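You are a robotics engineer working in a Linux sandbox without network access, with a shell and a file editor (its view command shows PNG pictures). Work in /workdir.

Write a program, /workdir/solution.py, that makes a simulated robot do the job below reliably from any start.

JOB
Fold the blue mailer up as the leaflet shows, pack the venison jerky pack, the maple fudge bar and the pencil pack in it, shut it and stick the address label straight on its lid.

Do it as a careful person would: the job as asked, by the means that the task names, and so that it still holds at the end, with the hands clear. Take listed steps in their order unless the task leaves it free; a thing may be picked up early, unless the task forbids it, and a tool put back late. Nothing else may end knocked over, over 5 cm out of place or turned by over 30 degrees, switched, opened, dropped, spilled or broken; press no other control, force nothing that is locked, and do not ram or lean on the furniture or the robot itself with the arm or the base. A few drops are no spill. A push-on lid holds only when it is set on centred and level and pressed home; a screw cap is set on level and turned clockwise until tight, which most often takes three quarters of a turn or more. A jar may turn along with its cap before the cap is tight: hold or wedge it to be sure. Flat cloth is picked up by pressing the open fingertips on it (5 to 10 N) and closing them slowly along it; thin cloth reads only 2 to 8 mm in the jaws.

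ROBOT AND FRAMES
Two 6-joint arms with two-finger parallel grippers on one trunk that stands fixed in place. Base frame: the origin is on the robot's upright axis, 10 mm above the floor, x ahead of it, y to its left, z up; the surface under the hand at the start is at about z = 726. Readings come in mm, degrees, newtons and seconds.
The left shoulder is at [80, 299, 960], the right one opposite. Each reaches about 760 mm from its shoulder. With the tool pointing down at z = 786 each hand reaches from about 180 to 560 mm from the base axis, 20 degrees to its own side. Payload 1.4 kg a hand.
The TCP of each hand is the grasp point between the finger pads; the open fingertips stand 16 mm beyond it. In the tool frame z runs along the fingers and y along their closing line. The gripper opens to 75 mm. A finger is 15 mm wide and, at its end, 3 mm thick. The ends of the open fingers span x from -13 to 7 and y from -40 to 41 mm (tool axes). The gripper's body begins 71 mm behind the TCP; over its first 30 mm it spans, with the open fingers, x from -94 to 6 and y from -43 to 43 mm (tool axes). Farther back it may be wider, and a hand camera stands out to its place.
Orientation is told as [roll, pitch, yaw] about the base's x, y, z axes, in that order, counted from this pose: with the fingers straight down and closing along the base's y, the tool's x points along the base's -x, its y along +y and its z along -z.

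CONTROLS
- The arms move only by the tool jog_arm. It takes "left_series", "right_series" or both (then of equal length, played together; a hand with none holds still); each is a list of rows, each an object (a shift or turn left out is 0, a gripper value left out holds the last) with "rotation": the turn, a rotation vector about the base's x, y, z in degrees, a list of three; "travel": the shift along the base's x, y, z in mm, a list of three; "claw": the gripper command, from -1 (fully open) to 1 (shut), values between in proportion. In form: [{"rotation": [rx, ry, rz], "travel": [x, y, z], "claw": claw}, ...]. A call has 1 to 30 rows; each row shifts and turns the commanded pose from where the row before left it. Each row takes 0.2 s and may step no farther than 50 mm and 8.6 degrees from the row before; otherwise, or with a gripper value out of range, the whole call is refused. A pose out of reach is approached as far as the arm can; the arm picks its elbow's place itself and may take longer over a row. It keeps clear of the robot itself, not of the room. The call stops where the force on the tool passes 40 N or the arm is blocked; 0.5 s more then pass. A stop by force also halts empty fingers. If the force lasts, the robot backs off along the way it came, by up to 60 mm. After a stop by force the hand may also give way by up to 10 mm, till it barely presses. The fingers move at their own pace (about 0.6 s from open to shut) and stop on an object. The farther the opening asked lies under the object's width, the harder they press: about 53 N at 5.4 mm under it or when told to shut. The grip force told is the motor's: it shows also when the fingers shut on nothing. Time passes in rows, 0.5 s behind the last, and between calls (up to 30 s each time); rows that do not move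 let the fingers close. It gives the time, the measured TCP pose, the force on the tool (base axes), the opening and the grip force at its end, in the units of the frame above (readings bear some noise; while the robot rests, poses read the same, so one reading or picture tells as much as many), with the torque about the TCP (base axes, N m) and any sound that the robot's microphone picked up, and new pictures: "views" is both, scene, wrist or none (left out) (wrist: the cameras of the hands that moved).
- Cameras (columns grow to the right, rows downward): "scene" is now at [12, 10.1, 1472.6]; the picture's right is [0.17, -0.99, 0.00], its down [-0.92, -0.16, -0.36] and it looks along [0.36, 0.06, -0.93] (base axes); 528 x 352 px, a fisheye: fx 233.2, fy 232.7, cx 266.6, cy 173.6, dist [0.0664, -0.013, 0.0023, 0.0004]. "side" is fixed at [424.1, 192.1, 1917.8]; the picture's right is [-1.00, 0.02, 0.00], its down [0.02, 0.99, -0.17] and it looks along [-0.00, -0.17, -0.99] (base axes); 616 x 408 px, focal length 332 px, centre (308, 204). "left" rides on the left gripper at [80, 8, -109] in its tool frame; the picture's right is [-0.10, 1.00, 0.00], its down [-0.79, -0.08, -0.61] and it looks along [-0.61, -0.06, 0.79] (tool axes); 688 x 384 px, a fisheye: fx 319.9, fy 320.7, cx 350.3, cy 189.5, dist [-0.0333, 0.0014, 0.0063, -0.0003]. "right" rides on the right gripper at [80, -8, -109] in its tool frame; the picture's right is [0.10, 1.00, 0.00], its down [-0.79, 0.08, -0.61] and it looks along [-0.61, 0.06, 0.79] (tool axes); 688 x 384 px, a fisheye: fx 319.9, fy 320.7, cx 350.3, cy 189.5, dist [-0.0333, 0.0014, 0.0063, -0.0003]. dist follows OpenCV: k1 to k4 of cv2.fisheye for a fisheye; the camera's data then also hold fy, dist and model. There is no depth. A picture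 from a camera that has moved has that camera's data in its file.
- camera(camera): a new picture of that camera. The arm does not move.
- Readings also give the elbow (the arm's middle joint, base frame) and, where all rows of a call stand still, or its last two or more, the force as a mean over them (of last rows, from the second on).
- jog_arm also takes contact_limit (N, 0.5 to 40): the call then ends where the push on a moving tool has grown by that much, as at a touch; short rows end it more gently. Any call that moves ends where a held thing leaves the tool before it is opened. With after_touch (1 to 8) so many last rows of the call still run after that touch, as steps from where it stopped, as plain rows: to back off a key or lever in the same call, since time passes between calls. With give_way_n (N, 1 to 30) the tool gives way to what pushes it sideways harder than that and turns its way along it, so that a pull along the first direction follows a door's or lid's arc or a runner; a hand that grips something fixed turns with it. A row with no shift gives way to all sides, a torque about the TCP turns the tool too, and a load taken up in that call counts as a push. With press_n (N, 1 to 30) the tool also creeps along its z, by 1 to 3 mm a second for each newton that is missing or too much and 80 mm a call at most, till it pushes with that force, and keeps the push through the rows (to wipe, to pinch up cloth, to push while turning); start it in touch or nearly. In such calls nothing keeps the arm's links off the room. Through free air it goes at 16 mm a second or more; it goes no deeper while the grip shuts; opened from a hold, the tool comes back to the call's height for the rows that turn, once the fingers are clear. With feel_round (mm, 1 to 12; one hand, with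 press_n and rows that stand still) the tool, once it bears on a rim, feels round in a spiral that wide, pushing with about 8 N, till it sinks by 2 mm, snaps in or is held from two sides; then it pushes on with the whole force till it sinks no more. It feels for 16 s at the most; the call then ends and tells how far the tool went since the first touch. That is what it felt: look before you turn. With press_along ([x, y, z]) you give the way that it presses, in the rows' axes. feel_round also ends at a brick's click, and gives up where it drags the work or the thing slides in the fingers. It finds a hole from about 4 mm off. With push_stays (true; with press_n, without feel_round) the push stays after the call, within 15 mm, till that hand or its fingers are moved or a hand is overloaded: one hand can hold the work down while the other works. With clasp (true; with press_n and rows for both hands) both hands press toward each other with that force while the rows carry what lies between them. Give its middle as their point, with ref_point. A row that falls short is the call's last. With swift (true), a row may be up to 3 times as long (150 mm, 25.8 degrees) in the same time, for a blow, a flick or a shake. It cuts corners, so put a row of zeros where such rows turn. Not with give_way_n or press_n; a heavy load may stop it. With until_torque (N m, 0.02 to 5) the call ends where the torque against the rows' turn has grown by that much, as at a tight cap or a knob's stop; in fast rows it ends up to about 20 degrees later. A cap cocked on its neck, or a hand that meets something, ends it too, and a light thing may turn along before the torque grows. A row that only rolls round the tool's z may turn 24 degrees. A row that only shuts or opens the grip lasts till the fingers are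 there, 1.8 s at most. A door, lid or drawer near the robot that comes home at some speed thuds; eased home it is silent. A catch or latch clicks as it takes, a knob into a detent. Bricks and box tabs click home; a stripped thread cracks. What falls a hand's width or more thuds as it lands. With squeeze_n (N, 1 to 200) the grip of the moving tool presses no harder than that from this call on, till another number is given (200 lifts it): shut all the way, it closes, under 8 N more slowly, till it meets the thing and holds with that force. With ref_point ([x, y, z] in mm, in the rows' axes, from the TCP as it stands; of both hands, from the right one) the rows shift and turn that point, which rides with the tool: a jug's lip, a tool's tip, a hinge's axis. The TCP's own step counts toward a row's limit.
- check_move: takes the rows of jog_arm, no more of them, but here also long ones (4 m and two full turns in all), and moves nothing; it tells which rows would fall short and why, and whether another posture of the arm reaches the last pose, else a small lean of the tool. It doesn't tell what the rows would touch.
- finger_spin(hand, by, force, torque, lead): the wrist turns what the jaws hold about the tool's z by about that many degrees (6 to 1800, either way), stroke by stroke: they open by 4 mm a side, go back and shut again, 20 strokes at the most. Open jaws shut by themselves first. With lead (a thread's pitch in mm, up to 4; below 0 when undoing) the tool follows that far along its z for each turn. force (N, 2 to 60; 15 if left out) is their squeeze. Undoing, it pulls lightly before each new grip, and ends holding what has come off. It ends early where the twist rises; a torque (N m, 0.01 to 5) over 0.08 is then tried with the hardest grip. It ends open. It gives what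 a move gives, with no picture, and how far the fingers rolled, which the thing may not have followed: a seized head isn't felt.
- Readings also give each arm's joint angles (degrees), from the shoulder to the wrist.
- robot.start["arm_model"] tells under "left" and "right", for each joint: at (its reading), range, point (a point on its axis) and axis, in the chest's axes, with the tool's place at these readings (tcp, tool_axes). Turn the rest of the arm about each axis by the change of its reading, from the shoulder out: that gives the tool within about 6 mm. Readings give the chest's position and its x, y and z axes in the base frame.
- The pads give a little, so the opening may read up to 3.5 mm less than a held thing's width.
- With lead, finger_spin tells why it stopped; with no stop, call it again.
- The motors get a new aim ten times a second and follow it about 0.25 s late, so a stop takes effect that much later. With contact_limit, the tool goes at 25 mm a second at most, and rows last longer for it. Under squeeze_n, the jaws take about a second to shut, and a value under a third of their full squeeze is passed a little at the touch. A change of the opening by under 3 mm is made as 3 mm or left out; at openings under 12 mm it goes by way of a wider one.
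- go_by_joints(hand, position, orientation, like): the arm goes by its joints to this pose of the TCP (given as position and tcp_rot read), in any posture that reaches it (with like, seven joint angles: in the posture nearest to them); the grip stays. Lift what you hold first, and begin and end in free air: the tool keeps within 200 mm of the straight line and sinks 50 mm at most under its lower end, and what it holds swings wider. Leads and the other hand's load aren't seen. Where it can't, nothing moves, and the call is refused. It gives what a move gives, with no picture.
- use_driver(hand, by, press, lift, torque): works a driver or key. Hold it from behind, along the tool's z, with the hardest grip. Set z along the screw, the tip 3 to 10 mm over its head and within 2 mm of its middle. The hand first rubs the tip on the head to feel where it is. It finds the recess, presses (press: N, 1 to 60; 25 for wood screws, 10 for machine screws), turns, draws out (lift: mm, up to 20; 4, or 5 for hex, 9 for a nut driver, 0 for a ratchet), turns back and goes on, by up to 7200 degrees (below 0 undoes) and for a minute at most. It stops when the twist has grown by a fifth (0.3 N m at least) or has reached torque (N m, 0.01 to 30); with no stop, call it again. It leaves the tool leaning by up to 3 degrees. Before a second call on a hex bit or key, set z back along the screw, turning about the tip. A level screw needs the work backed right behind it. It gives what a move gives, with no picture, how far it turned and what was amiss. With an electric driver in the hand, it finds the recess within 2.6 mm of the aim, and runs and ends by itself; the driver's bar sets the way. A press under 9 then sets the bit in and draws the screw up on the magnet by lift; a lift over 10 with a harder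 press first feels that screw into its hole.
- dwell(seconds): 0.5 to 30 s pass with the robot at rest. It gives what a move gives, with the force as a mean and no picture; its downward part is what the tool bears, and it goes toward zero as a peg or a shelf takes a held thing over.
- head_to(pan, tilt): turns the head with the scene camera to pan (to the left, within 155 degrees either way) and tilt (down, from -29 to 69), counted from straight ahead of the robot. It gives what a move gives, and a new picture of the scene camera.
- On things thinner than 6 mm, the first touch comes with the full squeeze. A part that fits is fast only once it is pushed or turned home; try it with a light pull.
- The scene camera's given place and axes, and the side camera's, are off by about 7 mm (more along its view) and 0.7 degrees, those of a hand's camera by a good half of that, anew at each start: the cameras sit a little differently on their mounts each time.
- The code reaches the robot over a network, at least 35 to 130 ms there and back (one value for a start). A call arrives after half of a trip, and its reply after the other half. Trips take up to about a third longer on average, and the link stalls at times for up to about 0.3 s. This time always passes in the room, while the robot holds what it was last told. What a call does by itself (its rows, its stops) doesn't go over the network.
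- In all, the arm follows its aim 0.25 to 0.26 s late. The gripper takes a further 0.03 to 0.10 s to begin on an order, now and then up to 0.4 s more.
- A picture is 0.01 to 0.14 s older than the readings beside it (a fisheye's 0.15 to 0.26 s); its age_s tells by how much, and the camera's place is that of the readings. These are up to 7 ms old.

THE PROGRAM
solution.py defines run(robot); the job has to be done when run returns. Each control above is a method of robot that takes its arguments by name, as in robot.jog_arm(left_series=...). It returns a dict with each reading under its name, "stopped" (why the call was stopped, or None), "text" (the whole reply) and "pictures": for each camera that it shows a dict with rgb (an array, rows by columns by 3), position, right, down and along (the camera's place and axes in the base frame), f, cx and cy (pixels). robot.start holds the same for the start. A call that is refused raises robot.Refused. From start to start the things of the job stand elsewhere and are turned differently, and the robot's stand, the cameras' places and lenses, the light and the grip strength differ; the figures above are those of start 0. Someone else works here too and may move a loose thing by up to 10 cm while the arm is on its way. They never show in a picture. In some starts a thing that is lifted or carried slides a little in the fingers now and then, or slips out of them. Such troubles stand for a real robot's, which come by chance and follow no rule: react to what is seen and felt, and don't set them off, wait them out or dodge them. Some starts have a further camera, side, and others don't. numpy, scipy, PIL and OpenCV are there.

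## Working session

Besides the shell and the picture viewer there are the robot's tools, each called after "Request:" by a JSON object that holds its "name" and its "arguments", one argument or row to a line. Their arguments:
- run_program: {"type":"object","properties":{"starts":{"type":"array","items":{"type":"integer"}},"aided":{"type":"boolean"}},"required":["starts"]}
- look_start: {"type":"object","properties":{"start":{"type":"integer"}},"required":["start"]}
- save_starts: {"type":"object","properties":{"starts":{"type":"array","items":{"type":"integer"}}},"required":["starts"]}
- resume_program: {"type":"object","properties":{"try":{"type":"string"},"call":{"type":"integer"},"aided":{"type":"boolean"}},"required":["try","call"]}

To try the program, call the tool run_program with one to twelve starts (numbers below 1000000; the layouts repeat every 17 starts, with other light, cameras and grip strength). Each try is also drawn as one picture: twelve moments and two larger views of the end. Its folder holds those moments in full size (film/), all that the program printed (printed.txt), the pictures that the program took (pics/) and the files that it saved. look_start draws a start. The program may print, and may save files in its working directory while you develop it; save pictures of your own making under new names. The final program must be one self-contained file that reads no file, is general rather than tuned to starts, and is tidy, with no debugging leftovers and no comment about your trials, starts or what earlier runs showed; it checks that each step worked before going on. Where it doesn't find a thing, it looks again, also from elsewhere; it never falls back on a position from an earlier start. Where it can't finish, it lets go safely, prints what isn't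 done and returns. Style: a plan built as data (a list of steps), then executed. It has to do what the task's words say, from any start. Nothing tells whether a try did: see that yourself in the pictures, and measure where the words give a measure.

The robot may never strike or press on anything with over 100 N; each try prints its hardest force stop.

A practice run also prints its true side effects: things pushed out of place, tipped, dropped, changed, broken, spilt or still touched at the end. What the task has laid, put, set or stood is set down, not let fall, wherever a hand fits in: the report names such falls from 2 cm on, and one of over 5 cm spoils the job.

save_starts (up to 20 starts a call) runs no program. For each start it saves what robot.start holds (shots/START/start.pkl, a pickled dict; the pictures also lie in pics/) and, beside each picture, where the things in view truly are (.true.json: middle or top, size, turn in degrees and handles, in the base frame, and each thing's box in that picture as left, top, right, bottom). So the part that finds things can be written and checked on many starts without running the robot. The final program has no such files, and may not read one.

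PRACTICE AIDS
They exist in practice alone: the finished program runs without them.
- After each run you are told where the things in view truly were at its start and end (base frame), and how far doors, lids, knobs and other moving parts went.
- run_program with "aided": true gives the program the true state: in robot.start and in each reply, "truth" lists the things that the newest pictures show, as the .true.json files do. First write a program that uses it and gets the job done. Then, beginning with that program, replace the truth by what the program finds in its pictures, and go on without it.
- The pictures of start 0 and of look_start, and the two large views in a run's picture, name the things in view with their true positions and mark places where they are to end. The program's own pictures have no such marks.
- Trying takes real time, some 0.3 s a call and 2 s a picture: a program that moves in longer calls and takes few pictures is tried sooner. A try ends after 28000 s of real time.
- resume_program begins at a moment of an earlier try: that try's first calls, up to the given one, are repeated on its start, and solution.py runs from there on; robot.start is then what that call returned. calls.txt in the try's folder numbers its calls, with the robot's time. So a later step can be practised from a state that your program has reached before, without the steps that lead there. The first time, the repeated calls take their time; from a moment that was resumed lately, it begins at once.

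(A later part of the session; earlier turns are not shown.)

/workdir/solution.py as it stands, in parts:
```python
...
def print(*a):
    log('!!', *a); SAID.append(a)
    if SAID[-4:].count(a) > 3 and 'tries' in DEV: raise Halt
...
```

```bash
cd /workdir && cp -r src /tmp/src_087 && python3 mk.py tries=9 && wc -l solution.py src/*.py && cat mk.py && python3 -c "
for s in range(2000,2040): print(s, s%17, end='; ')"
```

```text
  2246 solution.py
   318 src/a_geom.py
   347 src/b_see.py
   293 src/c_move.py
   151 src/d_things.py
   499 src/e_job.py
   522 src/f_plan.py
   114 src/z_dev.py
  4490 total
"""mk.py [final] [from=RUN_startN:STEP] [stop=N] [tries=N] [film=3,4] [cams=-1,1]"""
import sys,glob,base64,zlib,py_compile
F=sorted(glob.glob('/workdir/src/[a-y]_*.py')); s=''.join(open(f).read() for f in F); D={}; X=''
for a in sys.argv[1:]:
    k,_,v=a.partition('=')
    if k=='from':
        r,st=v.split(':'); st,_,i=st.partition('.'); f=sorted(glob.glob(f'/workdir/runs/{r.replace("_","_start")}/state_{int(st):02d}_*.pkl'))[int(i or 0)]
        D['state']=base64.b64encode(zlib.compress(open(f,'rb').read())).decode(); print('resume',f.split('/')[-2],'call',int(f[:-4].split('_')[-1]))
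    elif k=='exp': X=open(v).read()
    elif k!='final': D[k]=eval(v+',') if k in('film','cams') else eval(v)
if 'final' not in sys.argv: s+='\nDEV = %r\n'%D+open('/workdir/src/z_dev.py').read()+X
open('/workdir/solution.py','w').write(s); py_compile.compile('/workdir/solution.py',doraise=True)
import runpy; runpy.run_path('/workdir/solution.py')
2000 11; 2001 12; 2002 13; 2003 14; 2004 15; 2005 16; 2006 0; 2007 1; 2008 2; 2009 3; 2010 4; 2011 5; 2012 6; 2013 7; 2014 8; 2015 9; 2016 10; 2017 11; 2018 12; 2019 13; 2020 14; 2021 15; 2022 16; 2023 0; 2024 1; 2025 2; 2026 3; 2027 4; 2028 5; 2029 6; 2030 7; 2031 8; 2032 9; 2033 10; 2034 11; 2035 12; 2036 13; 2037 14; 2038 15; 2039 16; 
```

Request:
{"name": "run_program", "arguments": {
  "starts": [2012,2001,2005,2008,2007,2002,2006,2009,2011,2000,2003,2029],
  "aided": true
}}

```text
start 2012: the program ran to its end; ended at 910 s after 466 calls; force stops 0; side effects: none; picture: runs/088_start2012/film.png
truly, at the start (base frame, mm): blue mailer middle [341.0, -70.0, 741.0], turned -107.0 degrees; venison jerky pack middle [508.0, 330.0, 751.0], turned -39.0 degrees; blue mailer inside top [344.0, -71.0, 742.0], turned -107.0 degrees; maple fudge bar middle [561.0, 390.0, 751.0], turned -41.0 degrees; pencil pack middle [613.0, 450.0, 751.0], turned -43.0 degrees; address label middle [393.0, -436.0, 814.0], turned -71.0 degrees; blue mailer front wall middle [250.0, -42.0, 741.0], turned to -0.0 degrees (shut 90.0, open 0.0); blue mailer right front ear middle [214.0, -158.0, 741.0], turned to -0.0 degrees (shut 90.0, open 0.0); blue mailer left front ear middle [287.0, 74.0, 741.0], turned to -0.0 degrees (shut 90.0, open 0.0); blue mailer right outer wall middle [300.0, -199.0, 741.0], turned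 to -0.0 degrees (shut 90.0, open 0.0); blue mailer left outer wall middle [381.0, 59.0, 741.0], turned to -0.0 degrees (shut 90.0, open 0.0); blue mailer back wall middle [432.0, -99.0, 741.0], turned to -0.0 degrees (shut 90.0, open 0.0); blue mailer right wall top middle [288.0, -237.0, 741.0], turned to 0.0 degrees (shut 90.0, open 0.0); blue mailer left wall top middle [393.0, 97.0, 741.0], turned to 0.0 degrees (shut 90.0, open 0.0); blue mailer right back ear middle [394.0, -214.0, 741.0], turned to 0.0 degrees (shut 90.0, open 0.0); blue mailer left back ear middle [467.0, 17.0, 741.0], turned to 0.0 degrees (shut 90.0, open 0.0)
truly, at the end (base frame, mm): blue mailer middle [419.0, 23.0, 741.0], turned -86.0 degrees; venison jerky pack middle [429.0, 21.0, 750.0], turned -86.0 degrees; blue mailer inside top [423.0, 23.0, 742.0], turned -86.0 degrees; maple fudge bar middle [426.0, 26.0, 766.0], turned -86.0 degrees; pencil pack middle [430.0, 22.0, 782.0], turned -87.0 degrees; address label middle [417.0, -3.0, 813.0], turned -86.0 degrees; label feeder middle [432.0, -422.0, 777.0], turned -71.0 degrees; blue mailer left wall top middle [412.0, 118.0, 813.0], turned to 93.4 degrees (shut 90.0, open 0.0); blue mailer right wall top middle [427.0, -72.0, 814.0], turned to 91.5 degrees (shut 90.0, open 0.0); treat tray middle [561.0, 390.0, 744.0], turned -41.0 degrees; blue mailer right front ear middle [394.0, -74.0, 776.0], turned to 89.5 degrees (shut 90.0, open 0.0); blue mailer left outer wall middle [412.0, 121.0, 777.0], turned to 89.6 degrees (shut 90.0, open 0.0); blue mailer right outer wall middle [427.0, -75.0, 777.0], turned to 89.6 degrees (shut 90.0, open 0.0); blue mailer left lid wing middle [414.0, 110.0, 784.0], turned to 89.2 degrees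 (shut 90.0, open 0.0); blue mailer left front ear middle [380.0, 115.0, 776.0], turned to 89.5 degrees (shut 90.0, open 0.0); blue mailer left inner wall middle [413.0, 114.0, 777.0], turned to 86.0 degrees (shut 90.0, open 0.0)
truly, parts that move: blue mailer front wall turns from 90 (shut) to 0 (open) degrees: -0 at the start, -0 to 150.8 on the way, 89.3 at the end; blue mailer right front ear turns from 90 (shut) to 0 (open) degrees: -0 at the start, -42.5 to 144.1 on the way, 89.5 at the end; blue mailer left front ear turns from 90 (shut) to 0 (open) degrees: -0 at the start, -42.5 to 143.5 on the way, 89.5 at the end; blue mailer right outer wall turns from 90 (shut) to 0 (open) degrees: -0 at the start, -0 to 90.3 on the way, 89.6 at the end; blue mailer left outer wall turns from 90 (shut) to 0 (open) degrees: -0 at the start, -0 to 90.3 on the way, 89.6 at the end; blue mailer back wall turns from 90 (shut) to 0 (open) degrees: -0 at the start, -0 to 92.3 on the way, 91 at the end; blue mailer right wall top turns from 90 (shut) to 0 (open) degrees: 0 at the start, 0 to 99.2 on the way, 91.5 at the end; blue mailer left wall top turns from 90 (shut) to 0 (open) degrees: 0 at the start, 0 to 94.6 on the way, 93.4 at the end

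start 2001: the program ran to its end; ended at 1225 s after 592 calls; force stops 0; side effects: treat tray was pushed out of place; picture: runs/088_start2001/film.png
truly, at the start (base frame, mm): blue mailer middle [262.0, -180.0, 739.0], turned -84.0 degrees; venison jerky pack middle [415.0, 198.0, 750.0], turned -14.0 degrees; blue mailer inside top [266.0, -179.0, 741.0], turned -84.0 degrees; maple fudge bar middle [437.0, 275.0, 750.0], turned -16.0 degrees; pencil pack middle [460.0, 352.0, 750.0], turned -18.0 degrees; address label middle [295.0, -488.0, 813.0], turned -96.0 degrees; blue mailer back wall middle [357.0, -169.0, 739.0], turned to -0.0 degrees (shut 90.0, open 0.0); blue mailer right back ear middle [369.0, -290.0, 739.0], turned to 0.0 degrees (shut 90.0, open 0.0); blue mailer lid middle [450.0, -158.0, 739.0], turned to -0.0 degrees (shut 90.0, open 0.0); blue mailer left inner wall middle [238.0, 33.0, 739.0], turned to 0.0 degrees (shut 90.0, open 0.0); blue mailer right lid wing middle [463.0, -272.0, 739.0], turned to 0.0 degrees (shut 90.0, open 0.0); blue mailer left wall top middle [242.0, -6.0, 739.0], turned to 0.0 degrees (shut 90.0, open 0.0); blue mailer right outer wall middle [277.0, -314.0, 739.0], turned to -0.0 degrees (shut 90.0, open 0.0); blue mailer left back ear middle [342.0, -48.0, 739.0], turned to 0.0 degrees (shut 90.0, open 0.0); blue mailer left outer wall middle [247.0, -46.0, 739.0], turned to -0.0 degrees (shut 90.0, open 0.0); blue mailer right wall top middle [281.0, -353.0, 739.0], turned to 0.0 degrees (shut 90.0, open 0.0)
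truly, at the end (base frame, mm): blue mailer middle [364.0, 117.0, 739.0], turned -97.0 degrees; venison jerky pack middle [463.0, 408.0, 750.0], turned -49.0 degrees; blue mailer inside top [368.0, 116.0, 741.0], turned -97.0 degrees; maple fudge bar middle [519.0, 455.0, 750.0], turned -52.0 degrees; pencil pack middle [581.0, 504.0, 750.0], turned -54.0 degrees; address label middle [295.0, -488.0, 813.0], turned -96.0 degrees; blue mailer left lid wing middle [436.0, 223.0, 870.0], turned to -1.3 degrees (shut 90.0, open 0.0); blue mailer right lid wing middle [409.0, -4.0, 870.0], turned to -0.5 degrees (shut 90.0, open 0.0); blue mailer left wall top middle [375.0, 211.0, 813.0], turned to 85.4 degrees (shut 90.0, open 0.0); blue mailer left front ear middle [342.0, 215.0, 775.0], turned to 89.5 degrees (shut 90.0, open 0.0); blue mailer left outer wall middle [375.0, 214.0, 776.0], turned to 89.6 degrees (shut 90.0, open 0.0); treat tray middle [521.0, 457.0, 742.0], turned -52.0 degrees; blue mailer left inner wall middle [375.0, 207.0, 777.0], turned to 94.1 degrees (shut 90.0, open 0.0); blue mailer left back ear middle [407.0, 207.0, 774.0], turned to 89.5 degrees (shut 90.0, open 0.0); blue mailer right wall top middle [353.0, 22.0, 812.0], turned to 93.1 degrees (shut 90.0, open 0.0); blue mailer right outer wall middle [352.0, 19.0, 776.0], turned to 89.6 degrees (shut 90.0, open 0.0)
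truly, parts that move: blue mailer back wall turns from 90 (shut) to 0 (open) degrees: -0 at the start, -0 to 92.3 on the way, 90.2 at the end; blue mailer right back ear turns from 90 (shut) to 0 (open) degrees: 0 at the start, 0 to 151.3 on the way, 89.5 at the end; blue mailer lid turns from 90 (shut) to 0 (open) degrees: -0 at the start, -1.8 to -0 on the way, -0.3 at the end; blue mailer left inner wall turns from 90 (shut) to 0 (open) degrees: 0 at the start, 0 to 110 on the way, 94.1 at the end; blue mailer right lid wing turns from 90 (shut) to 0 (open) degrees: 0 at the start, -0.6 to 0.1 on the way, -0.5 at the end; blue mailer left wall top turns from 90 (shut) to 0 (open) degrees: 0 at the start, -0.1 to 86.9 on the way, 85.4 at the end; blue mailer right outer wall turns from 90 (shut) to 0 (open) degrees: -0 at the start, -0 to 90.3 on the way, 89.6 at the end; blue mailer left back ear turns from 90 (shut) to 0 (open) degrees: 0 at the start, 0 to 147.2 on the way, 89.5 at the end

start 2005: the program ran to its end; ended at 989 s after 483 calls; force stops 0; side effects: none; picture: runs/088_start2005/film.png
truly, at the start (base frame, mm): blue mailer middle [315.0, -69.0, 726.0], turned -73.0 degrees; venison jerky pack middle [536.0, 314.0, 737.0], turned 75.0 degrees; blue mailer inside top [319.0, -68.0, 728.0], turned -73.0 degrees; maple fudge bar middle [460.0, 337.0, 737.0], turned 73.0 degrees; pencil pack middle [383.0, 360.0, 737.0], turned 71.0 degrees; address label middle [352.0, -402.0, 800.0], turned -104.0 degrees; blue mailer front wall middle [224.0, -98.0, 726.0], turned to 0.0 degrees (shut 90.0, open 0.0); treat tray middle [460.0, 337.0, 729.0], turned 73.0 degrees; blue mailer left front ear middle [189.0, 19.0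, 726.0], turned to -0.0 degrees (shut 90.0, open 0.0); blue mailer left outer wall middle [275.0, 60.0, 726.0], turned to -0.0 degrees (shut 90.0, open 0.0); blue mailer left back ear middle [369.0, 75.0, 726.0], turned to 0.0 degrees (shut 90.0, open 0.0); blue mailer left inner wall middle [251.0, 135.0, 726.0], turned to 0.0 degrees (shut 90.0, open 0.0); blue mailer left lid wing middle [462.0, 96.0, 726.0], turned to 0.0 degrees (shut 90.0, open 0.0); blue mailer back wall middle [406.0, -41.0, 726.0], turned to -0.0 degrees (shut 90.0, open 0.0); blue mailer left wall top middle [263.0, 98.0, 726.0], turned to 0.0 degrees (shut 90.0, open 0.0); blue mailer right front ear middle [261.0, -213.0, 726.0], turned to -0.0 degrees (shut 90.0, open 0.0)
truly, at the end (base frame, mm): blue mailer middle [426.0, -9.0, 726.0], turned -89.0 degrees; venison jerky pack middle [434.0, -6.0, 736.0], turned -90.0 degrees; blue mailer inside top [430.0, -9.0, 728.0], turned -89.0 degrees; maple fudge bar middle [433.0, -6.0, 752.0], turned -90.0 degrees; pencil pack middle [432.0, -11.0, 768.0], turned -90.0 degrees; address label middle [423.0, -33.0, 799.0], turned -91.0 degrees; label feeder middle [391.0, -412.0, 762.0], turned -104.0 degrees; treat tray middle [460.0, 337.0, 729.0], turned 73.0 degrees; blue mailer left wall top middle [425.0, 86.0, 800.0], turned to 90.1 degrees (shut 90.0, open 0.0); blue mailer right wall top middle [427.0, -104.0, 800.0], turned to 90.1 degrees (shut 90.0, open 0.0); blue mailer left outer wall middle [425.0, 89.0, 763.0], turned to 89.6 degrees (shut 90.0, open 0.0); blue mailer right outer wall middle [427.0, -108.0, 763.0], turned to 89.6 degrees (shut 90.0, open 0.0); blue mailer left front ear middle [392.0, 86.0, 762.0], turned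 to 89.5 degrees (shut 90.0, open 0.0); blue mailer right front ear middle [394.0, -105.0, 762.0], turned to 89.5 degrees (shut 90.0, open 0.0); blue mailer left lid wing middle [427.0, 78.0, 770.0], turned to 89.2 degrees (shut 90.0, open 0.0); blue mailer left inner wall middle [425.0, 82.0, 764.0], turned to 89.4 degrees (shut 90.0, open 0.0)
truly, parts that move: blue mailer front wall turns from 90 (shut) to 0 (open) degrees: 0 at the start, 0 to 151.8 on the way, 89.4 at the end; blue mailer left front ear turns from 90 (shut) to 0 (open) degrees: -0 at the start, -46.4 to 143.6 on the way, 89.5 at the end; blue mailer left outer wall turns from 90 (shut) to 0 (open) degrees: -0 at the start, -0 to 90.3 on the way, 89.6 at the end; blue mailer left back ear turns from 90 (shut) to 0 (open) degrees: 0 at the start, 0 to 149.4 on the way, 89.5 at the end; blue mailer left inner wall turns from 90 (shut) to 0 (open) degrees: 0 at the start, 0 to 110.3 on the way, 89.4 at the end; blue mailer left lid wing turns from 90 (shut) to 0 (open) degrees: 0 at the start, -2.4 to 92.6 on the way, 89.2 at the end; blue mailer back wall turns from 90 (shut) to 0 (open) degrees: -0 at the start, -0 to 91.2 on the way, 90.8 at the end; blue mailer left wall top turns from 90 (shut) to 0 (open) degrees: 0 at the start, 0 to 92.4 on the way, 90.1 at the end

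start 2008: the program ran to its end; ended at 1011 s after 503 calls; force stops 1, the hardest at 43 N; side effects: none; picture: runs/088_start2008/film.png
truly, at the start (base frame, mm): blue mailer middle [453.0, -109.0, 727.0], turned -42.0 degrees; venison jerky pack middle [606.0, 253.0, 738.0], turned 99.0 degrees; blue mailer inside top [456.0, -106.0, 729.0], turned -42.0 degrees; maple fudge bar middle [527.0, 243.0, 738.0], turned 97.0 degrees; pencil pack middle [448.0, 234.0, 738.0], turned 95.0 degrees; address label middle [404.0, -452.0, 801.0], turned -102.0 degrees; blue mailer front wall middle [389.0, -179.0, 727.0], turned to 0.0 degrees (shut 90.0, open 0.0); blue mailer left inner wall middle [295.0, 36.0, 727.0], turned to 0.0 degrees (shut 90.0, open 0.0); blue mailer left front ear middle [300.0, -96.0, 727.0], turned to -0.0 degrees (shut 90.0, open 0.0); blue mailer left wall top middle [324.0, 10.0, 727.0], turned to 0.0 degrees (shut 90.0, open 0.0); blue mailer left back ear middle [427.0, 43.0, 727.0], turned to 0.0 degrees (shut 90.0, open 0.0); blue mailer left outer wall middle [354.0, -17.0, 727.0], turned to -0.0 degrees (shut 90.0, open 0.0); blue mailer right front ear middle [479.0, -260.0, 727.0], turned to -0.0 degrees (shut 90.0, open 0.0); blue mailer left lid wing middle [497.0, 108.0, 727.0], turned to 0.0 degrees (shut 90.0, open 0.0); blue mailer back wall middle [518.0, -38.0, 727.0], turned to -0.0 degrees (shut 90.0, open 0.0); blue mailer right outer wall middle [553.0, -200.0, 727.0], turned to -0.0 degrees (shut 90.0, open 0.0)
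truly, at the end (base frame, mm): blue mailer middle [422.0, -13.0, 727.0], turned -93.0 degrees; venison jerky pack middle [432.0, -16.0, 737.0], turned 87.0 degrees; blue mailer inside top [426.0, -13.0, 729.0], turned -93.0 degrees; maple fudge bar middle [429.0, -11.0, 753.0], turned -93.0 degrees; pencil pack middle [428.0, -13.0, 769.0], turned -93.0 degrees; address label middle [419.0, -39.0, 800.0], turned -95.0 degrees; label feeder middle [444.0, -460.0, 763.0], turned -102.0 degrees; treat tray middle [529.0, 244.0, 730.0], turned 97.0 degrees; blue mailer left wall top middle [427.0, 82.0, 800.0], turned to 91.3 degrees (shut 90.0, open 0.0); blue mailer right wall top middle [417.0, -108.0, 801.0], turned to 81.3 degrees (shut 90.0, open 0.0); blue mailer left outer wall middle [427.0, 86.0, 764.0], turned to 89.6 degrees (shut 90.0, open 0.0); blue mailer left front ear middle [394.0, 84.0, 763.0], turned to 89.5 degrees (shut 90.0, open 0.0); blue mailer left lid wing middle [428.0, 74.0, 771.0], turned to 89.1 degrees (shut 90.0, open 0.0); blue mailer left inner wall middle [426.0, 78.0, 764.0], turned to 88.2 degrees (shut 90.0, open 0.0); blue mailer right outer wall middle [417.0, -111.0, 764.0], turned to 89.7 degrees (shut 90.0, open 0.0); blue mailer left back ear middle [459.0, 81.0, 762.0], turned to 89.5 degrees (shut 90.0, open 0.0)
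truly, parts that move: blue mailer front wall turns from 90 (shut) to 0 (open) degrees: 0 at the start, 0 to 145.5 on the way, 89.3 at the end; blue mailer left inner wall turns from 90 (shut) to 0 (open) degrees: 0 at the start, 0 to 110.5 on the way, 88.2 at the end; blue mailer left front ear turns from 90 (shut) to 0 (open) degrees: -0 at the start, -24.3 to 144.9 on the way, 89.5 at the end; blue mailer left wall top turns from 90 (shut) to 0 (open) degrees: 0 at the start, 0 to 93.4 on the way, 91.3 at the end; blue mailer left back ear turns from 90 (shut) to 0 (open) degrees: 0 at the start, 0 to 147.7 on the way, 89.5 at the end; blue mailer left outer wall turns from 90 (shut) to 0 (open) degrees: -0 at the start, -0 to 90.3 on the way, 89.6 at the end; blue mailer right front ear turns from 90 (shut) to 0 (open) degrees: -0 at the start, -24.3 to 144.1 on the way, 89.5 at the end; blue mailer left lid wing turns from 90 (shut) to 0 (open) degrees: 0 at the start, -1.2 to 92 on the way, 89.1 at the end

start 2007: the program ran to its end; ended at 1052 s after 534 calls; force stops 0; side effects: treat tray was pushed out of place; picture: runs/088_start2007/film.png
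truly, at the start (base frame, mm): blue mailer middle [377.0, -14.0, 736.0], turned -138.0 degrees; venison jerky pack middle [362.0, 382.0, 746.0], turned -142.0 degrees; blue mailer inside top [380.0, -17.0, 737.0], turned -138.0 degrees; maple fudge bar middle [410.0, 317.0, 746.0], turned -144.0 degrees; pencil pack middle [457.0, 253.0, 746.0], turned -146.0 degrees; address label middle [345.0, -442.0, 809.0], turned -89.0 degrees; label feeder middle [386.0, -442.0, 772.0], turned -89.0 degrees; blue mailer right lid wing middle [420.0, -231.0, 736.0], turned to 0.0 degrees (shut 90.0, open 0.0); treat tray middle [410.0, 317.0, 739.0], turned -144.0 degrees; blue mailer right back ear middle [351.0, -166.0, 736.0], turned to 0.0 degrees (shut 90.0, open 0.0); blue mailer tuck flap middle [565.0, -221.0, 736.0], turned to -0.0 degrees (shut 90.0, open 0.0); blue mailer right inner wall middle [219.0, -158.0, 736.0], turned to 0.0 degrees (shut 90.0, open 0.0); blue mailer lid middle [505.0, -155.0, 736.0], turned to -0.0 degrees (shut 90.0, open 0.0); blue mailer right wall top middle [248.0, -132.0, 736.0], turned to 0.0 degrees (shut 90.0, open 0.0); blue mailer right outer wall middle [277.0, -105.0, 736.0], turned to -0.0 degrees (shut 90.0, open 0.0); blue mailer back wall middle [441.0, -85.0, 736.0], turned to -0.0 degrees (shut 90.0, open 0.0)
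truly, at the end (base frame, mm): blue mailer middle [425.0, -9.0, 736.0], turned -90.0 degrees; venison jerky pack middle [433.0, -11.0, 745.0], turned 89.0 degrees; blue mailer inside top [429.0, -9.0, 737.0], turned -90.0 degrees; maple fudge bar middle [431.0, -9.0, 761.0], turned 90.0 degrees; pencil pack middle [430.0, -8.0, 777.0], turned 90.0 degrees; address label middle [426.0, -35.0, 808.0], turned -91.0 degrees; label feeder middle [386.0, -442.0, 772.0], turned -89.0 degrees; treat tray middle [343.0, 374.0, 739.0], turned -160.0 degrees; blue mailer left wall top middle [424.0, 86.0, 809.0], turned to 79.9 degrees (shut 90.0, open 0.0); blue mailer right wall top middle [425.0, -104.0, 809.0], turned to 90.6 degrees (shut 90.0, open 0.0); blue mailer left outer wall middle [424.0, 90.0, 773.0], turned to 89.7 degrees (shut 90.0, open 0.0); blue mailer left front ear middle [391.0, 86.0, 771.0], turned to 89.5 degrees (shut 90.0, open 0.0); blue mailer left inner wall middle [424.0, 83.0, 774.0], turned to 99.4 degrees (shut 90.0, open 0.0); blue mailer left lid wing middle [426.0, 79.0, 779.0], turned to 89.2 degrees (shut 90.0, open 0.0); blue mailer right outer wall middle [425.0, -107.0, 773.0], turned to 89.6 degrees (shut 90.0, open 0.0); blue mailer left back ear middle [456.0, 86.0, 770.0], turned to 89.5 degrees (shut 90.0, open 0.0)
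truly, parts that move: blue mailer right lid wing turns from 90 (shut) to 0 (open) degrees: 0 at the start, -0.8 to 92.6 on the way, 89.2 at the end; blue mailer right back ear turns from 90 (shut) to 0 (open) degrees: 0 at the start, 0 to 148.3 on the way, 89.5 at the end; blue mailer tuck flap turns from 90 (shut) to 0 (open) degrees: -0 at the start, -1.6 to 113.6 on the way, 88.3 at the end; blue mailer right inner wall turns from 90 (shut) to 0 (open) degrees: 0 at the start, 0 to 105.3 on the way, 88.8 at the end; blue mailer lid turns from 90 (shut) to 0 (open) degrees: -0 at the start, -2.4 to 91.4 on the way, 91.3 at the end; blue mailer right wall top turns from 90 (shut) to 0 (open) degrees: 0 at the start, 0 to 99.2 on the way, 90.6 at the end; blue mailer right outer wall turns from 90 (shut) to 0 (open) degrees: -0 at the start, -0 to 90.3 on the way, 89.6 at the end; blue mailer back wall turns from 90 (shut) to 0 (open) degrees: -0 at the start, -0 to 92.3 on the way, 91 at the end

start 2002: the program ran to its end; ended at 994 s after 486 calls; force stops 0; side effects: none; picture: runs/088_start2002/film.png
truly, at the start (base frame, mm): blue mailer middle [439.0, -124.0, 741.0], turned -108.0 degrees; venison jerky pack middle [594.0, 281.0, 752.0], turned 102.0 degrees; blue mailer inside top [443.0, -125.0, 743.0], turned -108.0 degrees; maple fudge bar middle [515.0, 267.0, 752.0], turned 100.0 degrees; pencil pack middle [436.0, 253.0, 752.0], turned 98.0 degrees; address label middle [438.0, -474.0, 815.0], turned -105.0 degrees; blue mailer right inner wall middle [372.0, -327.0, 741.0], turned to 0.0 degrees (shut 90.0, open 0.0); label feeder middle [477.0, -485.0, 777.0], turned -105.0 degrees; blue mailer right wall top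 middle [384.0, -290.0, 741.0], turned to 0.0 degrees (shut 90.0, open 0.0); blue mailer right outer wall middle [397.0, -252.0, 741.0], turned to -0.0 degrees (shut 90.0, open 0.0); blue mailer right front ear middle [312.0, -210.0, 741.0], turned to -0.0 degrees (shut 90.0, open 0.0); treat tray middle [515.0, 267.0, 744.0], turned 100.0 degrees; blue mailer right back ear middle [490.0, -268.0, 741.0], turned to 0.0 degrees (shut 90.0, open 0.0)
truly, at the end (base frame, mm): blue mailer middle [421.0, 28.0, 741.0], turned -86.0 degrees; venison jerky pack middle [429.0, 23.0, 751.0], turned 95.0 degrees; blue mailer inside top [425.0, 28.0, 743.0], turned -86.0 degrees; maple fudge bar middle [430.0, 23.0, 767.0], turned 94.0 degrees; pencil pack middle [429.0, 26.0, 783.0], turned -86.0 degrees; address label middle [419.0, 1.0, 814.0], turned -87.0 degrees; treat tray middle [515.0, 268.0, 744.0], turned 100.0 degrees; blue mailer left wall top middle [414.0, 123.0, 814.0], turned to 90.4 degrees (shut 90.0, open 0.0); blue mailer right wall top middle [428.0, -67.0, 815.0], turned to 88.5 degrees (shut 90.0, open 0.0); label feeder middle [477.0, -485.0, 777.0], turned -105.0 degrees; blue mailer right front ear middle [395.0, -69.0, 777.0], turned to 89.5 degrees (shut 90.0, open 0.0); blue mailer left outer wall middle [414.0, 126.0, 778.0], turned to 89.6 degrees (shut 90.0, open 0.0); blue mailer right outer wall middle [428.0, -70.0, 778.0], turned to 89.6 degrees (shut 90.0, open 0.0); blue mailer left front ear middle [381.0, 120.0, 777.0], turned to 89.5 degrees (shut 90.0, open 0.0); blue mailer left lid wing middle [416.0, 115.0, 785.0], turned to 89.2 degrees (shut 90.0, open 0.0); blue mailer left inner wall middle [414.0, 119.0, 778.0], turned to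 89.1 degrees (shut 90.0, open 0.0)
truly, parts that move: blue mailer right inner wall turns from 90 (shut) to 0 (open) degrees: 0 at the start, 0 to 104.7 on the way, 91 at the end; blue mailer right wall top turns from 90 (shut) to 0 (open) degrees: 0 at the start, 0 to 99.1 on the way, 88.5 at the end; blue mailer right outer wall turns from 90 (shut) to 0 (open) degrees: -0 at the start, -0.1 to 90.3 on the way, 89.6 at the end; blue mailer right front ear turns from 90 (shut) to 0 (open) degrees: -0 at the start, -45.8 to 143.7 on the way, 89.5 at the end; blue mailer right back ear turns from 90 (shut) to 0 (open) degrees: 0 at the start, 0 to 147.8 on the way, 89.5 at the end; blue mailer left front ear turns from 90 (shut) to 0 (open) degrees: -0 at the start, -45.8 to 143.4 on the way, 89.5 at the end; blue mailer left outer wall turns from 90 (shut) to 0 (open) degrees: -0 at the start, -0 to 90.3 on the way, 89.6 at the end; blue mailer left wall top turns from 90 (shut) to 0 (open) degrees: 0 at the start, 0 to 92.6 on the way, 90.4 at the end

start 2006: the program ran to its end; ended at 946 s after 467 calls; force stops 0; side effects: none; picture: runs/088_start2006/film.png
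truly, at the start (base frame, mm): blue mailer middle [344.0, 66.0, 734.0], turned -126.0 degrees; venison jerky pack middle [338.0, 408.0, 745.0], turned -72.0 degrees; blue mailer inside top [347.0, 64.0, 736.0], turned -126.0 degrees; maple fudge bar middle [415.0, 430.0, 745.0], turned -74.0 degrees; pencil pack middle [492.0, 452.0, 745.0], turned -76.0 degrees; address label middle [300.0, -380.0, 808.0], turned -94.0 degrees; blue mailer right outer wall middle [265.0, -43.0, 734.0], turned to -0.0 degrees (shut 90.0, open 0.0); blue mailer right front ear middle [196.0, 23.0, 734.0], turned to -0.0 degrees (shut 90.0, open 0.0); treat tray middle [415.0, 430.0, 737.0], turned -74.0 degrees; blue mailer right wall top middle [241.0, -76.0, 734.0], turned to 0.0 degrees (shut 90.0, open 0.0); blue mailer front wall middle [266.0, 122.0, 734.0], turned to 0.0 degrees (shut 90.0, open 0.0); blue mailer right back ear middle [349.0, -87.0, 734.0], turned to 0.0 degrees (shut 90.0, open 0.0); blue mailer right inner wall middle [218.0, -107.0, 734.0], turned to 0.0 degrees (shut 90.0, open 0.0); blue mailer back wall middle [421.0, 10.0, 734.0], turned to -0.0 degrees (shut 90.0, open 0.0); blue mailer left front ear middle [338.0, 220.0, 734.0], turned to -0.0 degrees (shut 90.0, open 0.0); blue mailer left outer wall middle [422.0, 176.0, 734.0], turned to -0.0 degrees (shut 90.0, open 0.0)
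truly, at the end (base frame, mm): blue mailer middle [415.0, -1.0, 734.0], turned -88.0 degrees; venison jerky pack middle [422.0, 2.0, 744.0], turned 91.0 degrees; maple fudge bar middle [419.0, 1.0, 760.0], turned 91.0 degrees; pencil pack middle [418.0, 2.0, 776.0], turned 91.0 degrees; address label middle [415.0, -26.0, 807.0], turned -90.0 degrees; label feeder middle [340.0, -383.0, 770.0], turned -94.0 degrees; treat tray middle [415.0, 430.0, 737.0], turned -74.0 degrees; blue mailer left wall top middle [413.0, 94.0, 807.0], turned to 90.5 degrees (shut 90.0, open 0.0); blue mailer right wall top middle [418.0, -96.0, 807.0], turned to 90.6 degrees (shut 90.0, open 0.0); blue mailer left outer wall middle [413.0, 98.0, 771.0], turned to 89.6 degrees (shut 90.0, open 0.0); blue mailer left front ear middle [380.0, 93.0, 770.0], turned to 89.5 degrees (shut 90.0, open 0.0); blue mailer right outer wall middle [418.0, -99.0, 771.0], turned to 89.6 degrees (shut 90.0, open 0.0); blue mailer right front ear middle [385.0, -97.0, 770.0], turned to 89.5 degrees (shut 90.0, open 0.0); blue mailer left lid wing middle [414.0, 86.0, 778.0], turned to 89.2 degrees (shut 90.0, open 0.0); blue mailer left inner wall middle [413.0, 90.0, 771.0], turned to 88.9 degrees (shut 90.0, open 0.0); blue mailer left back ear middle [445.0, 95.0, 769.0], turned to 89.5 degrees (shut 90.0, open 0.0)
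truly, parts that move: blue mailer right outer wall turns from 90 (shut) to 0 (open) degrees: -0 at the start, -0 to 90.3 on the way, 89.6 at the end; blue mailer right front ear turns from 90 (shut) to 0 (open) degrees: -0 at the start, -40.8 to 143.6 on the way, 89.5 at the end; blue mailer right wall top turns from 90 (shut) to 0 (open) degrees: 0 at the start, 0 to 99.2 on the way, 90.6 at the end; blue mailer front wall turns from 90 (shut) to 0 (open) degrees: 0 at the start, 0 to 150.4 on the way, 89.3 at the end; blue mailer right back ear turns from 90 (shut) to 0 (open) degrees: 0 at the start, 0 to 148.3 on the way, 89.5 at the end; blue mailer right inner wall turns from 90 (shut) to 0 (open) degrees: 0 at the start, 0 to 104.5 on the way, 88.8 at the end; blue mailer back wall turns from 90 (shut) to 0 (open) degrees: -0 at the start, -0 to 92.3 on the way, 91 at the end; blue mailer left front ear turns from 90 (shut) to 0 (open) degrees: -0 at the start, -40.8 to 143.3 on the way, 89.5 at the end

start 2009: the program ran to its end; ended at 1068 s after 532 calls; force stops 1, the hardest at 40 N; side effects: none; picture: runs/088_start2009/film.png
truly, at the start (base frame, mm): blue mailer middle [375.0, 26.0, 740.0], turned -102.0 degrees; venison jerky pack middle [339.0, 407.0, 751.0], turned -55.0 degrees; blue mailer inside top [379.0, 26.0, 742.0], turned -102.0 degrees; maple fudge bar middle [406.0, 450.0, 751.0], turned -57.0 degrees; pencil pack middle [473.0, 494.0, 751.0], turned -59.0 degrees; address label middle [373.0, -386.0, 814.0], turned -59.0 degrees; blue mailer front wall middle [282.0, 47.0, 740.0], turned to 0.0 degrees (shut 90.0, open 0.0); blue mailer left inner wall middle [421.0, 235.0, 740.0], turned to 0.0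 degrees (shut 90.0, open 0.0); treat tray middle [406.0, 450.0, 743.0], turned -57.0 degrees; blue mailer right front ear middle [257.0, -72.0, 740.0], turned to -0.0 degrees (shut 90.0, open 0.0); blue mailer left wall top middle [412.0, 197.0, 740.0], turned to 0.0 degrees (shut 90.0, open 0.0); blue mailer right outer wall middle [346.0, -105.0, 740.0], turned to -0.0 degrees (shut 90.0, open 0.0); blue mailer left front ear middle [309.0, 165.0, 740.0], turned to -0.0 degrees (shut 90.0, open 0.0); blue mailer left outer wall middle [404.0, 158.0, 740.0], turned to -0.0 degrees (shut 90.0, open 0.0); blue mailer right wall top middle [337.0, -144.0, 740.0], turned to 0.0 degrees (shut 90.0, open 0.0); blue mailer back wall middle [468.0, 6.0, 740.0], turned to -0.0 degrees (shut 90.0, open 0.0)
truly, at the end (base frame, mm): blue mailer middle [427.0, 20.0, 740.0], turned -77.0 degrees; venison jerky pack middle [434.0, 24.0, 750.0], turned 102.0 degrees; blue mailer inside top [431.0, 21.0, 742.0], turned -77.0 degrees; maple fudge bar middle [432.0, 26.0, 766.0], turned 101.0 degrees; pencil pack middle [430.0, 30.0, 782.0], turned 102.0 degrees; address label middle [433.0, -5.0, 813.0], turned -78.0 degrees; label feeder middle [407.0, -365.0, 776.0], turned -59.0 degrees; treat tray middle [406.0, 450.0, 743.0], turned -57.0 degrees; blue mailer left wall top middle [406.0, 113.0, 813.0], turned to 93.4 degrees (shut 90.0, open 0.0); blue mailer right wall top middle [449.0, -72.0, 813.0], turned to 91.1 degrees (shut 90.0, open 0.0); blue mailer left outer wall middle [405.0, 116.0, 777.0], turned to 89.7 degrees (shut 90.0, open 0.0); blue mailer left back ear middle [437.0, 120.0, 775.0], turned to 89.5 degrees (shut 90.0, open 0.0); blue mailer right front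 ear middle [416.0, -80.0, 776.0], turned to 89.5 degrees (shut 90.0, open 0.0); blue mailer left lid wing middle [409.0, 106.0, 784.0], turned to 89.0 degrees (shut 90.0, open 0.0); blue mailer left inner wall middle [407.0, 110.0, 777.0], turned to 86.2 degrees (shut 90.0, open 0.0); blue mailer right outer wall middle [449.0, -76.0, 777.0], turned to 89.6 degrees (shut 90.0, open 0.0)
truly, parts that move: blue mailer front wall turns from 90 (shut) to 0 (open) degrees: 0 at the start, 0 to 147.6 on the way, 89.3 at the end; blue mailer left inner wall turns from 90 (shut) to 0 (open) degrees: 0 at the start, 0 to 107.7 on the way, 86.2 at the end; blue mailer right front ear turns from 90 (shut) to 0 (open) degrees: -0 at the start, -29.1 to 143.4 on the way, 89.5 at the end; blue mailer left wall top turns from 90 (shut) to 0 (open) degrees: 0 at the start, 0 to 94.1 on the way, 93.4 at the end; blue mailer right outer wall turns from 90 (shut) to 0 (open) degrees: -0 at the start, -0 to 90.3 on the way, 89.6 at the end; blue mailer left front ear turns from 90 (shut) to 0 (open) degrees: -0 at the start, -29.1 to 143.4 on the way, 89.5 at the end; blue mailer left outer wall turns from 90 (shut) to 0 (open) degrees: -0 at the start, -0 to 90.3 on the way, 89.7 at the end; blue mailer right wall top turns from 90 (shut) to 0 (open) degrees: 0 at the start, 0 to 99.2 on the way, 91.1 at the end

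start 2011: the program ran to its end; ended at 756 s after 418 calls; force stops 0; side effects: camp fudge was dropped, not set down; maple fudge bar was let fall 26 cm into its place; picture: runs/088_start2011/film.png
truly, at the start (base frame, mm): blue mailer middle [339.0, -25.0, 733.0], turned -73.0 degrees; venison jerky pack middle [484.0, 369.0, 743.0], turned -4.0 degrees; blue mailer inside top [343.0, -24.0, 734.0], turned -73.0 degrees; maple fudge bar middle [492.0, 448.0, 743.0], turned -6.0 degrees; pencil pack middle [500.0, 528.0, 743.0], turned -8.0 degrees; address label middle [428.0, -342.0, 806.0], turned -65.0 degrees; blue mailer front wall middle [248.0, -53.0, 733.0], turned to 0.0 degrees (shut 90.0, open 0.0); blue mailer left front ear middle [213.0, 64.0, 733.0], turned to -0.0 degrees (shut 90.0, open 0.0); blue mailer left outer wall middle [299.0, 104.0, 733.0], turned to -0.0 degrees (shut 90.0, open 0.0); blue mailer right front ear middle [284.0, -168.0, 733.0], turned to -0.0 degrees (shut 90.0, open 0.0); blue mailer left inner wall middle [276.0, 180.0, 733.0], turned to 0.0 degrees (shut 90.0, open 0.0); blue mailer back wall middle [430.0, 3.0, 733.0], turned to -0.0 degrees (shut 90.0, open 0.0); blue mailer right outer wall middle [378.0, -154.0, 733.0], turned to -0.0 degrees (shut 90.0, open 0.0); blue mailer left wall top middle [288.0, 142.0, 733.0], turned to 0.0 degrees (shut 90.0, open 0.0); blue mailer left back ear middle [393.0, 119.0, 733.0], turned to 0.0 degrees (shut 90.0, open 0.0); blue mailer right wall top middle [390.0, -192.0, 733.0], turned to 0.0 degrees (shut 90.0, open 0.0)
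truly, at the end (base frame, mm): blue mailer middle [378.0, -16.0, 733.0], turned -89.0 degrees; venison jerky pack middle [386.0, -15.0, 742.0], turned -90.0 degrees; blue mailer inside top [382.0, -16.0, 734.0], turned -89.0 degrees; maple fudge bar middle [230.0, -42.0, 739.0], turned -137.0 degrees; pencil pack middle [500.0, 528.0, 743.0], turned -8.0 degrees; address label middle [428.0, -342.0, 806.0], turned -65.0 degrees; blue mailer front wall middle [320.0, -17.0, 769.0], turned to 91.0 degrees (shut 90.0, open 0.0); blue mailer right front ear middle [348.0, -111.0, 767.0], turned to 89.5 degrees (shut 90.0, open 0.0); blue mailer right inner wall middle [380.0, -107.0, 769.0], turned to 87.7 degrees (shut 90.0, open 0.0); blue mailer right outer wall middle [380.0, -114.0, 769.0], turned to 89.6 degrees (shut 90.0, open 0.0); blue mailer right wall top middle [380.0, -111.0, 806.0], turned to 91.7 degrees (shut 90.0, open 0.0); blue mailer left front ear middle [345.0, 79.0, 767.0], turned to 89.5 degrees (shut 90.0, open 0.0); blue mailer right back ear middle [412.0, -110.0, 768.0], turned to 89.5 degrees (shut 90.0, open 0.0); blue mailer left inner wall middle [377.0, 76.0, 769.0], turned to 87.3 degrees (shut 90.0, open 0.0); blue mailer left outer wall middle [377.0, 83.0, 769.0], turned to 89.6 degrees (shut 90.0, open 0.0); blue mailer left wall top middle [377.0, 79.0, 805.0], turned to 92.1 degrees (shut 90.0, open 0.0)
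truly, parts that move: blue mailer front wall turns from 90 (shut) to 0 (open) degrees: 0 at the start, 0 to 147.1 on the way, 91 at the end; blue mailer left front ear turns from 90 (shut) to 0 (open) degrees: -0 at the start, -27.9 to 143.3 on the way, 89.5 at the end; blue mailer left outer wall turns from 90 (shut) to 0 (open) degrees: -0 at the start, -0 to 90.3 on the way, 89.6 at the end; blue mailer right front ear turns from 90 (shut) to 0 (open) degrees: -0 at the start, -27.9 to 143.8 on the way, 89.5 at the end; blue mailer left inner wall turns from 90 (shut) to 0 (open) degrees: 0 at the start, 0 to 108.7 on the way, 87.3 at the end; blue mailer back wall turns from 90 (shut) to 0 (open) degrees: -0 at the start, -0 to 90.3 on the way, 90.1 at the end; blue mailer right outer wall turns from 90 (shut) to 0 (open) degrees: -0 at the start, -0 to 90.3 on the way, 89.6 at the end; blue mailer left wall top turns from 90 (shut) to 0 (open) degrees: 0 at the start, 0 to 93.5 on the way, 92.1 at the end

start 2000: the program ran to its end; ended at 1087 s after 541 calls; force stops 0; side effects: none; picture: runs/088_start2000/film.png
truly, at the start (base frame, mm): blue mailer middle [352.0, -4.0, 728.0], turned -89.0 degrees; venison jerky pack middle [437.0, 415.0, 739.0], turned -109.0 degrees; blue mailer inside top [356.0, -4.0, 730.0], turned -89.0 degrees; maple fudge bar middle [512.0, 386.0, 739.0], turned -111.0 degrees; pencil pack middle [586.0, 357.0, 739.0], turned -113.0 degrees; address label middle [381.0, -385.0, 802.0], turned -88.0 degrees; blue mailer front wall middle [256.0, -6.0, 728.0], turned to 0.0 degrees (shut 90.0, open 0.0); blue mailer right front ear middle [260.0, -127.0, 728.0], turned to -0.0 degrees (shut 90.0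, open 0.0); blue mailer left front ear middle [255.0, 116.0, 728.0], turned to -0.0 degrees (shut 90.0, open 0.0); blue mailer right outer wall middle [354.0, -139.0, 728.0], turned to -0.0 degrees (shut 90.0, open 0.0); blue mailer left outer wall middle [349.0, 131.0, 728.0], turned to -0.0 degrees (shut 90.0, open 0.0); blue mailer back wall middle [447.0, -2.0, 728.0], turned to -0.0 degrees (shut 90.0, open 0.0); blue mailer right wall top middle [355.0, -179.0, 728.0], turned to 0.0 degrees (shut 90.0, open 0.0); blue mailer left wall top middle [348.0, 171.0, 728.0], turned to 0.0 degrees (shut 90.0, open 0.0); blue mailer right back ear middle [448.0, -123.0, 728.0], turned to 0.0 degrees (shut 90.0, open 0.0); blue mailer left back ear middle [443.0, 119.0, 728.0], turned to 0.0 degrees (shut 90.0, open 0.0)
truly, at the end (base frame, mm): blue mailer middle [368.0, -38.0, 728.0], turned -78.0 degrees; venison jerky pack middle [372.0, -6.0, 738.0], turned 101.0 degrees; blue mailer inside top [372.0, -37.0, 730.0], turned -78.0 degrees; maple fudge bar middle [375.0, 2.0, 754.0], turned 97.0 degrees; pencil pack middle [442.0, 226.0, 749.0], turned -51.0 degrees; address label middle [373.0, -60.0, 823.0], turned -79.0 degrees; label feeder middle [422.0, -384.0, 764.0], turned -88.0 degrees; blue mailer right wall top middle [388.0, -131.0, 801.0], turned to 90.5 degrees (shut 90.0, open 0.0); blue mailer right lid wing middle [381.0, -124.0, 794.0], turned to 88.9 degrees (shut 90.0, open 0.0); blue mailer right front ear middle [356.0, -138.0, 764.0], turned to 89.5 degrees (shut 90.0, open 0.0); treat tray middle [512.0, 386.0, 731.0], turned -111.0 degrees; blue mailer left wall top middle [347.0, 55.0, 801.0], turned to 88.7 degrees (shut 90.0, open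 0.0); blue mailer right outer wall middle [389.0, -134.0, 765.0], turned to 89.6 degrees (shut 90.0, open 0.0); blue mailer left lid wing middle [344.0, 47.0, 794.0], turned to 88.9 degrees (shut 90.0, open 0.0); blue mailer left back ear middle [378.0, 62.0, 763.0], turned to 89.5 degrees (shut 90.0, open 0.0); blue mailer left outer wall middle [346.0, 59.0, 765.0], turned to 89.6 degrees (shut 90.0, open 0.0)
truly, parts that move: blue mailer front wall turns from 90 (shut) to 0 (open) degrees: 0 at the start, 0 to 148.4 on the way, 89 at the end; blue mailer right front ear turns from 90 (shut) to 0 (open) degrees: -0 at the start, -32.9 to 143.4 on the way, 89.5 at the end; blue mailer left front ear turns from 90 (shut) to 0 (open) degrees: -0 at the start, -32.9 to 143.2 on the way, 89.5 at the end; blue mailer right outer wall turns from 90 (shut) to 0 (open) degrees: -0 at the start, -0 to 90.3 on the way, 89.6 at the end; blue mailer left outer wall turns from 90 (shut) to 0 (open) degrees: -0 at the start, -0 to 90.3 on the way, 89.6 at the end; blue mailer back wall turns from 90 (shut) to 0 (open) degrees: -0 at the start, -0 to 91.1 on the way, 91 at the end; blue mailer right wall top turns from 90 (shut) to 0 (open) degrees: 0 at the start, 0 to 98.9 on the way, 90.5 at the end; blue mailer left wall top turns from 90 (shut) to 0 (open) degrees: 0 at the start, 0 to 93.6 on the way, 88.7 at the end

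start 2003: the program ran to its end; ended at 956 s after 468 calls; force stops 0; side effects: none; picture: runs/088_start2003/film.png
truly, at the start (base frame, mm): blue mailer middle [354.0, -22.0, 738.0], turned -56.0 degrees; venison jerky pack middle [442.0, 288.0, 748.0], turned 19.0 degrees; blue mailer inside top [357.0, -20.0, 739.0], turned -56.0 degrees; maple fudge bar middle [419.0, 365.0, 748.0], turned 17.0 degrees; pencil pack middle [396.0, 442.0, 748.0], turned 15.0 degrees; address label middle [332.0, -450.0, 811.0], turned -92.0 degrees; blue mailer left back ear middle [364.0, 131.0, 738.0], turned to 0.0 degrees (shut 90.0, open 0.0); blue mailer left lid wing middle [447.0, 178.0, 738.0], turned to 0.0 degrees (shut 90.0, open 0.0); blue mailer left wall top middle [256.0, 123.0, 738.0], turned to 0.0 degrees (shut 90.0, open 0.0); blue mailer left inner wall middle [235.0, 156.0, 738.0], turned to 0.0 degrees (shut 90.0, open 0.0); blue mailer left outer wall middle [279.0, 90.0, 738.0], turned to -0.0 degrees (shut 90.0, open 0.0); blue mailer front wall middle [275.0, -75.0, 738.0], turned to 0.0 degrees (shut 90.0, open 0.0); blue mailer left front ear middle [208.0, 27.0, 738.0], turned to -0.0 degrees (shut 90.0, open 0.0); treat tray middle [419.0, 365.0, 741.0], turned 17.0 degrees; blue mailer back wall middle [433.0, 31.0, 738.0], turned to -0.0 degrees (shut 90.0, open 0.0); blue mailer lid middle [511.0, 83.0, 738.0], turned to -0.0 degrees (shut 90.0, open 0.0)
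truly, at the end (base frame, mm): blue mailer middle [417.0, -14.0, 738.0], turned -89.0 degrees; venison jerky pack middle [425.0, -11.0, 747.0], turned -89.0 degrees; maple fudge bar middle [425.0, -13.0, 763.0], turned -90.0 degrees; pencil pack middle [425.0, -12.0, 779.0], turned -90.0 degrees; address label middle [413.0, -40.0, 810.0], turned -89.0 degrees; label feeder middle [373.0, -451.0, 774.0], turned -92.0 degrees; treat tray middle [419.0, 365.0, 741.0], turned 17.0 degrees; blue mailer left wall top middle [415.0, 82.0, 811.0], turned to 93.4 degrees (shut 90.0, open 0.0); blue mailer right wall top middle [418.0, -109.0, 811.0], turned to 90.7 degrees (shut 90.0, open 0.0); blue mailer left outer wall middle [415.0, 85.0, 775.0], turned to 89.6 degrees (shut 90.0, open 0.0); blue mailer left front ear middle [382.0, 81.0, 773.0], turned to 89.5 degrees (shut 90.0, open 0.0); blue mailer right outer wall middle [418.0, -112.0, 775.0], turned to 89.6 degrees (shut 90.0, open 0.0); blue mailer right front ear middle [385.0, -109.0, 773.0], turned to 89.5 degrees (shut 90.0, open 0.0); blue mailer left lid wing middle [417.0, 74.0, 781.0], turned to 89.0 degrees (shut 90.0, open 0.0); blue mailer left inner wall middle [415.0, 78.0, 775.0], turned to 86.3 degrees (shut 90.0, open 0.0); blue mailer left back ear middle [447.0, 82.0, 773.0], turned to 89.5 degrees (shut 90.0, open 0.0)
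truly, parts that move: blue mailer left back ear turns from 90 (shut) to 0 (open) degrees: 0 at the start, 0 to 147.2 on the way, 89.5 at the end; blue mailer left lid wing turns from 90 (shut) to 0 (open) degrees: 0 at the start, -2.8 to 92.4 on the way, 89 at the end; blue mailer left wall top turns from 90 (shut) to 0 (open) degrees: 0 at the start, 0 to 94.1 on the way, 93.4 at the end; blue mailer left inner wall turns from 90 (shut) to 0 (open) degrees: 0 at the start, 0 to 111 on the way, 86.3 at the end; blue mailer left outer wall turns from 90 (shut) to 0 (open) degrees: -0 at the start, -0.1 to 90.3 on the way, 89.6 at the end; blue mailer front wall turns from 90 (shut) to 0 (open) degrees: 0 at the start, 0 to 150.4 on the way, 89.3 at the end; blue mailer left front ear turns from 90 (shut) to 0 (open) degrees: -0 at the start, -40.9 to 143.6 on the way, 89.5 at the end; blue mailer back wall turns from 90 (shut) to 0 (open) degrees: -0 at the start, -0 to 92.3 on the way, 91 at the end

start 2029: the program ran to its end; ended at 925 s after 481 calls; force stops 0; side effects: none; picture: runs/088_start2029/film.png
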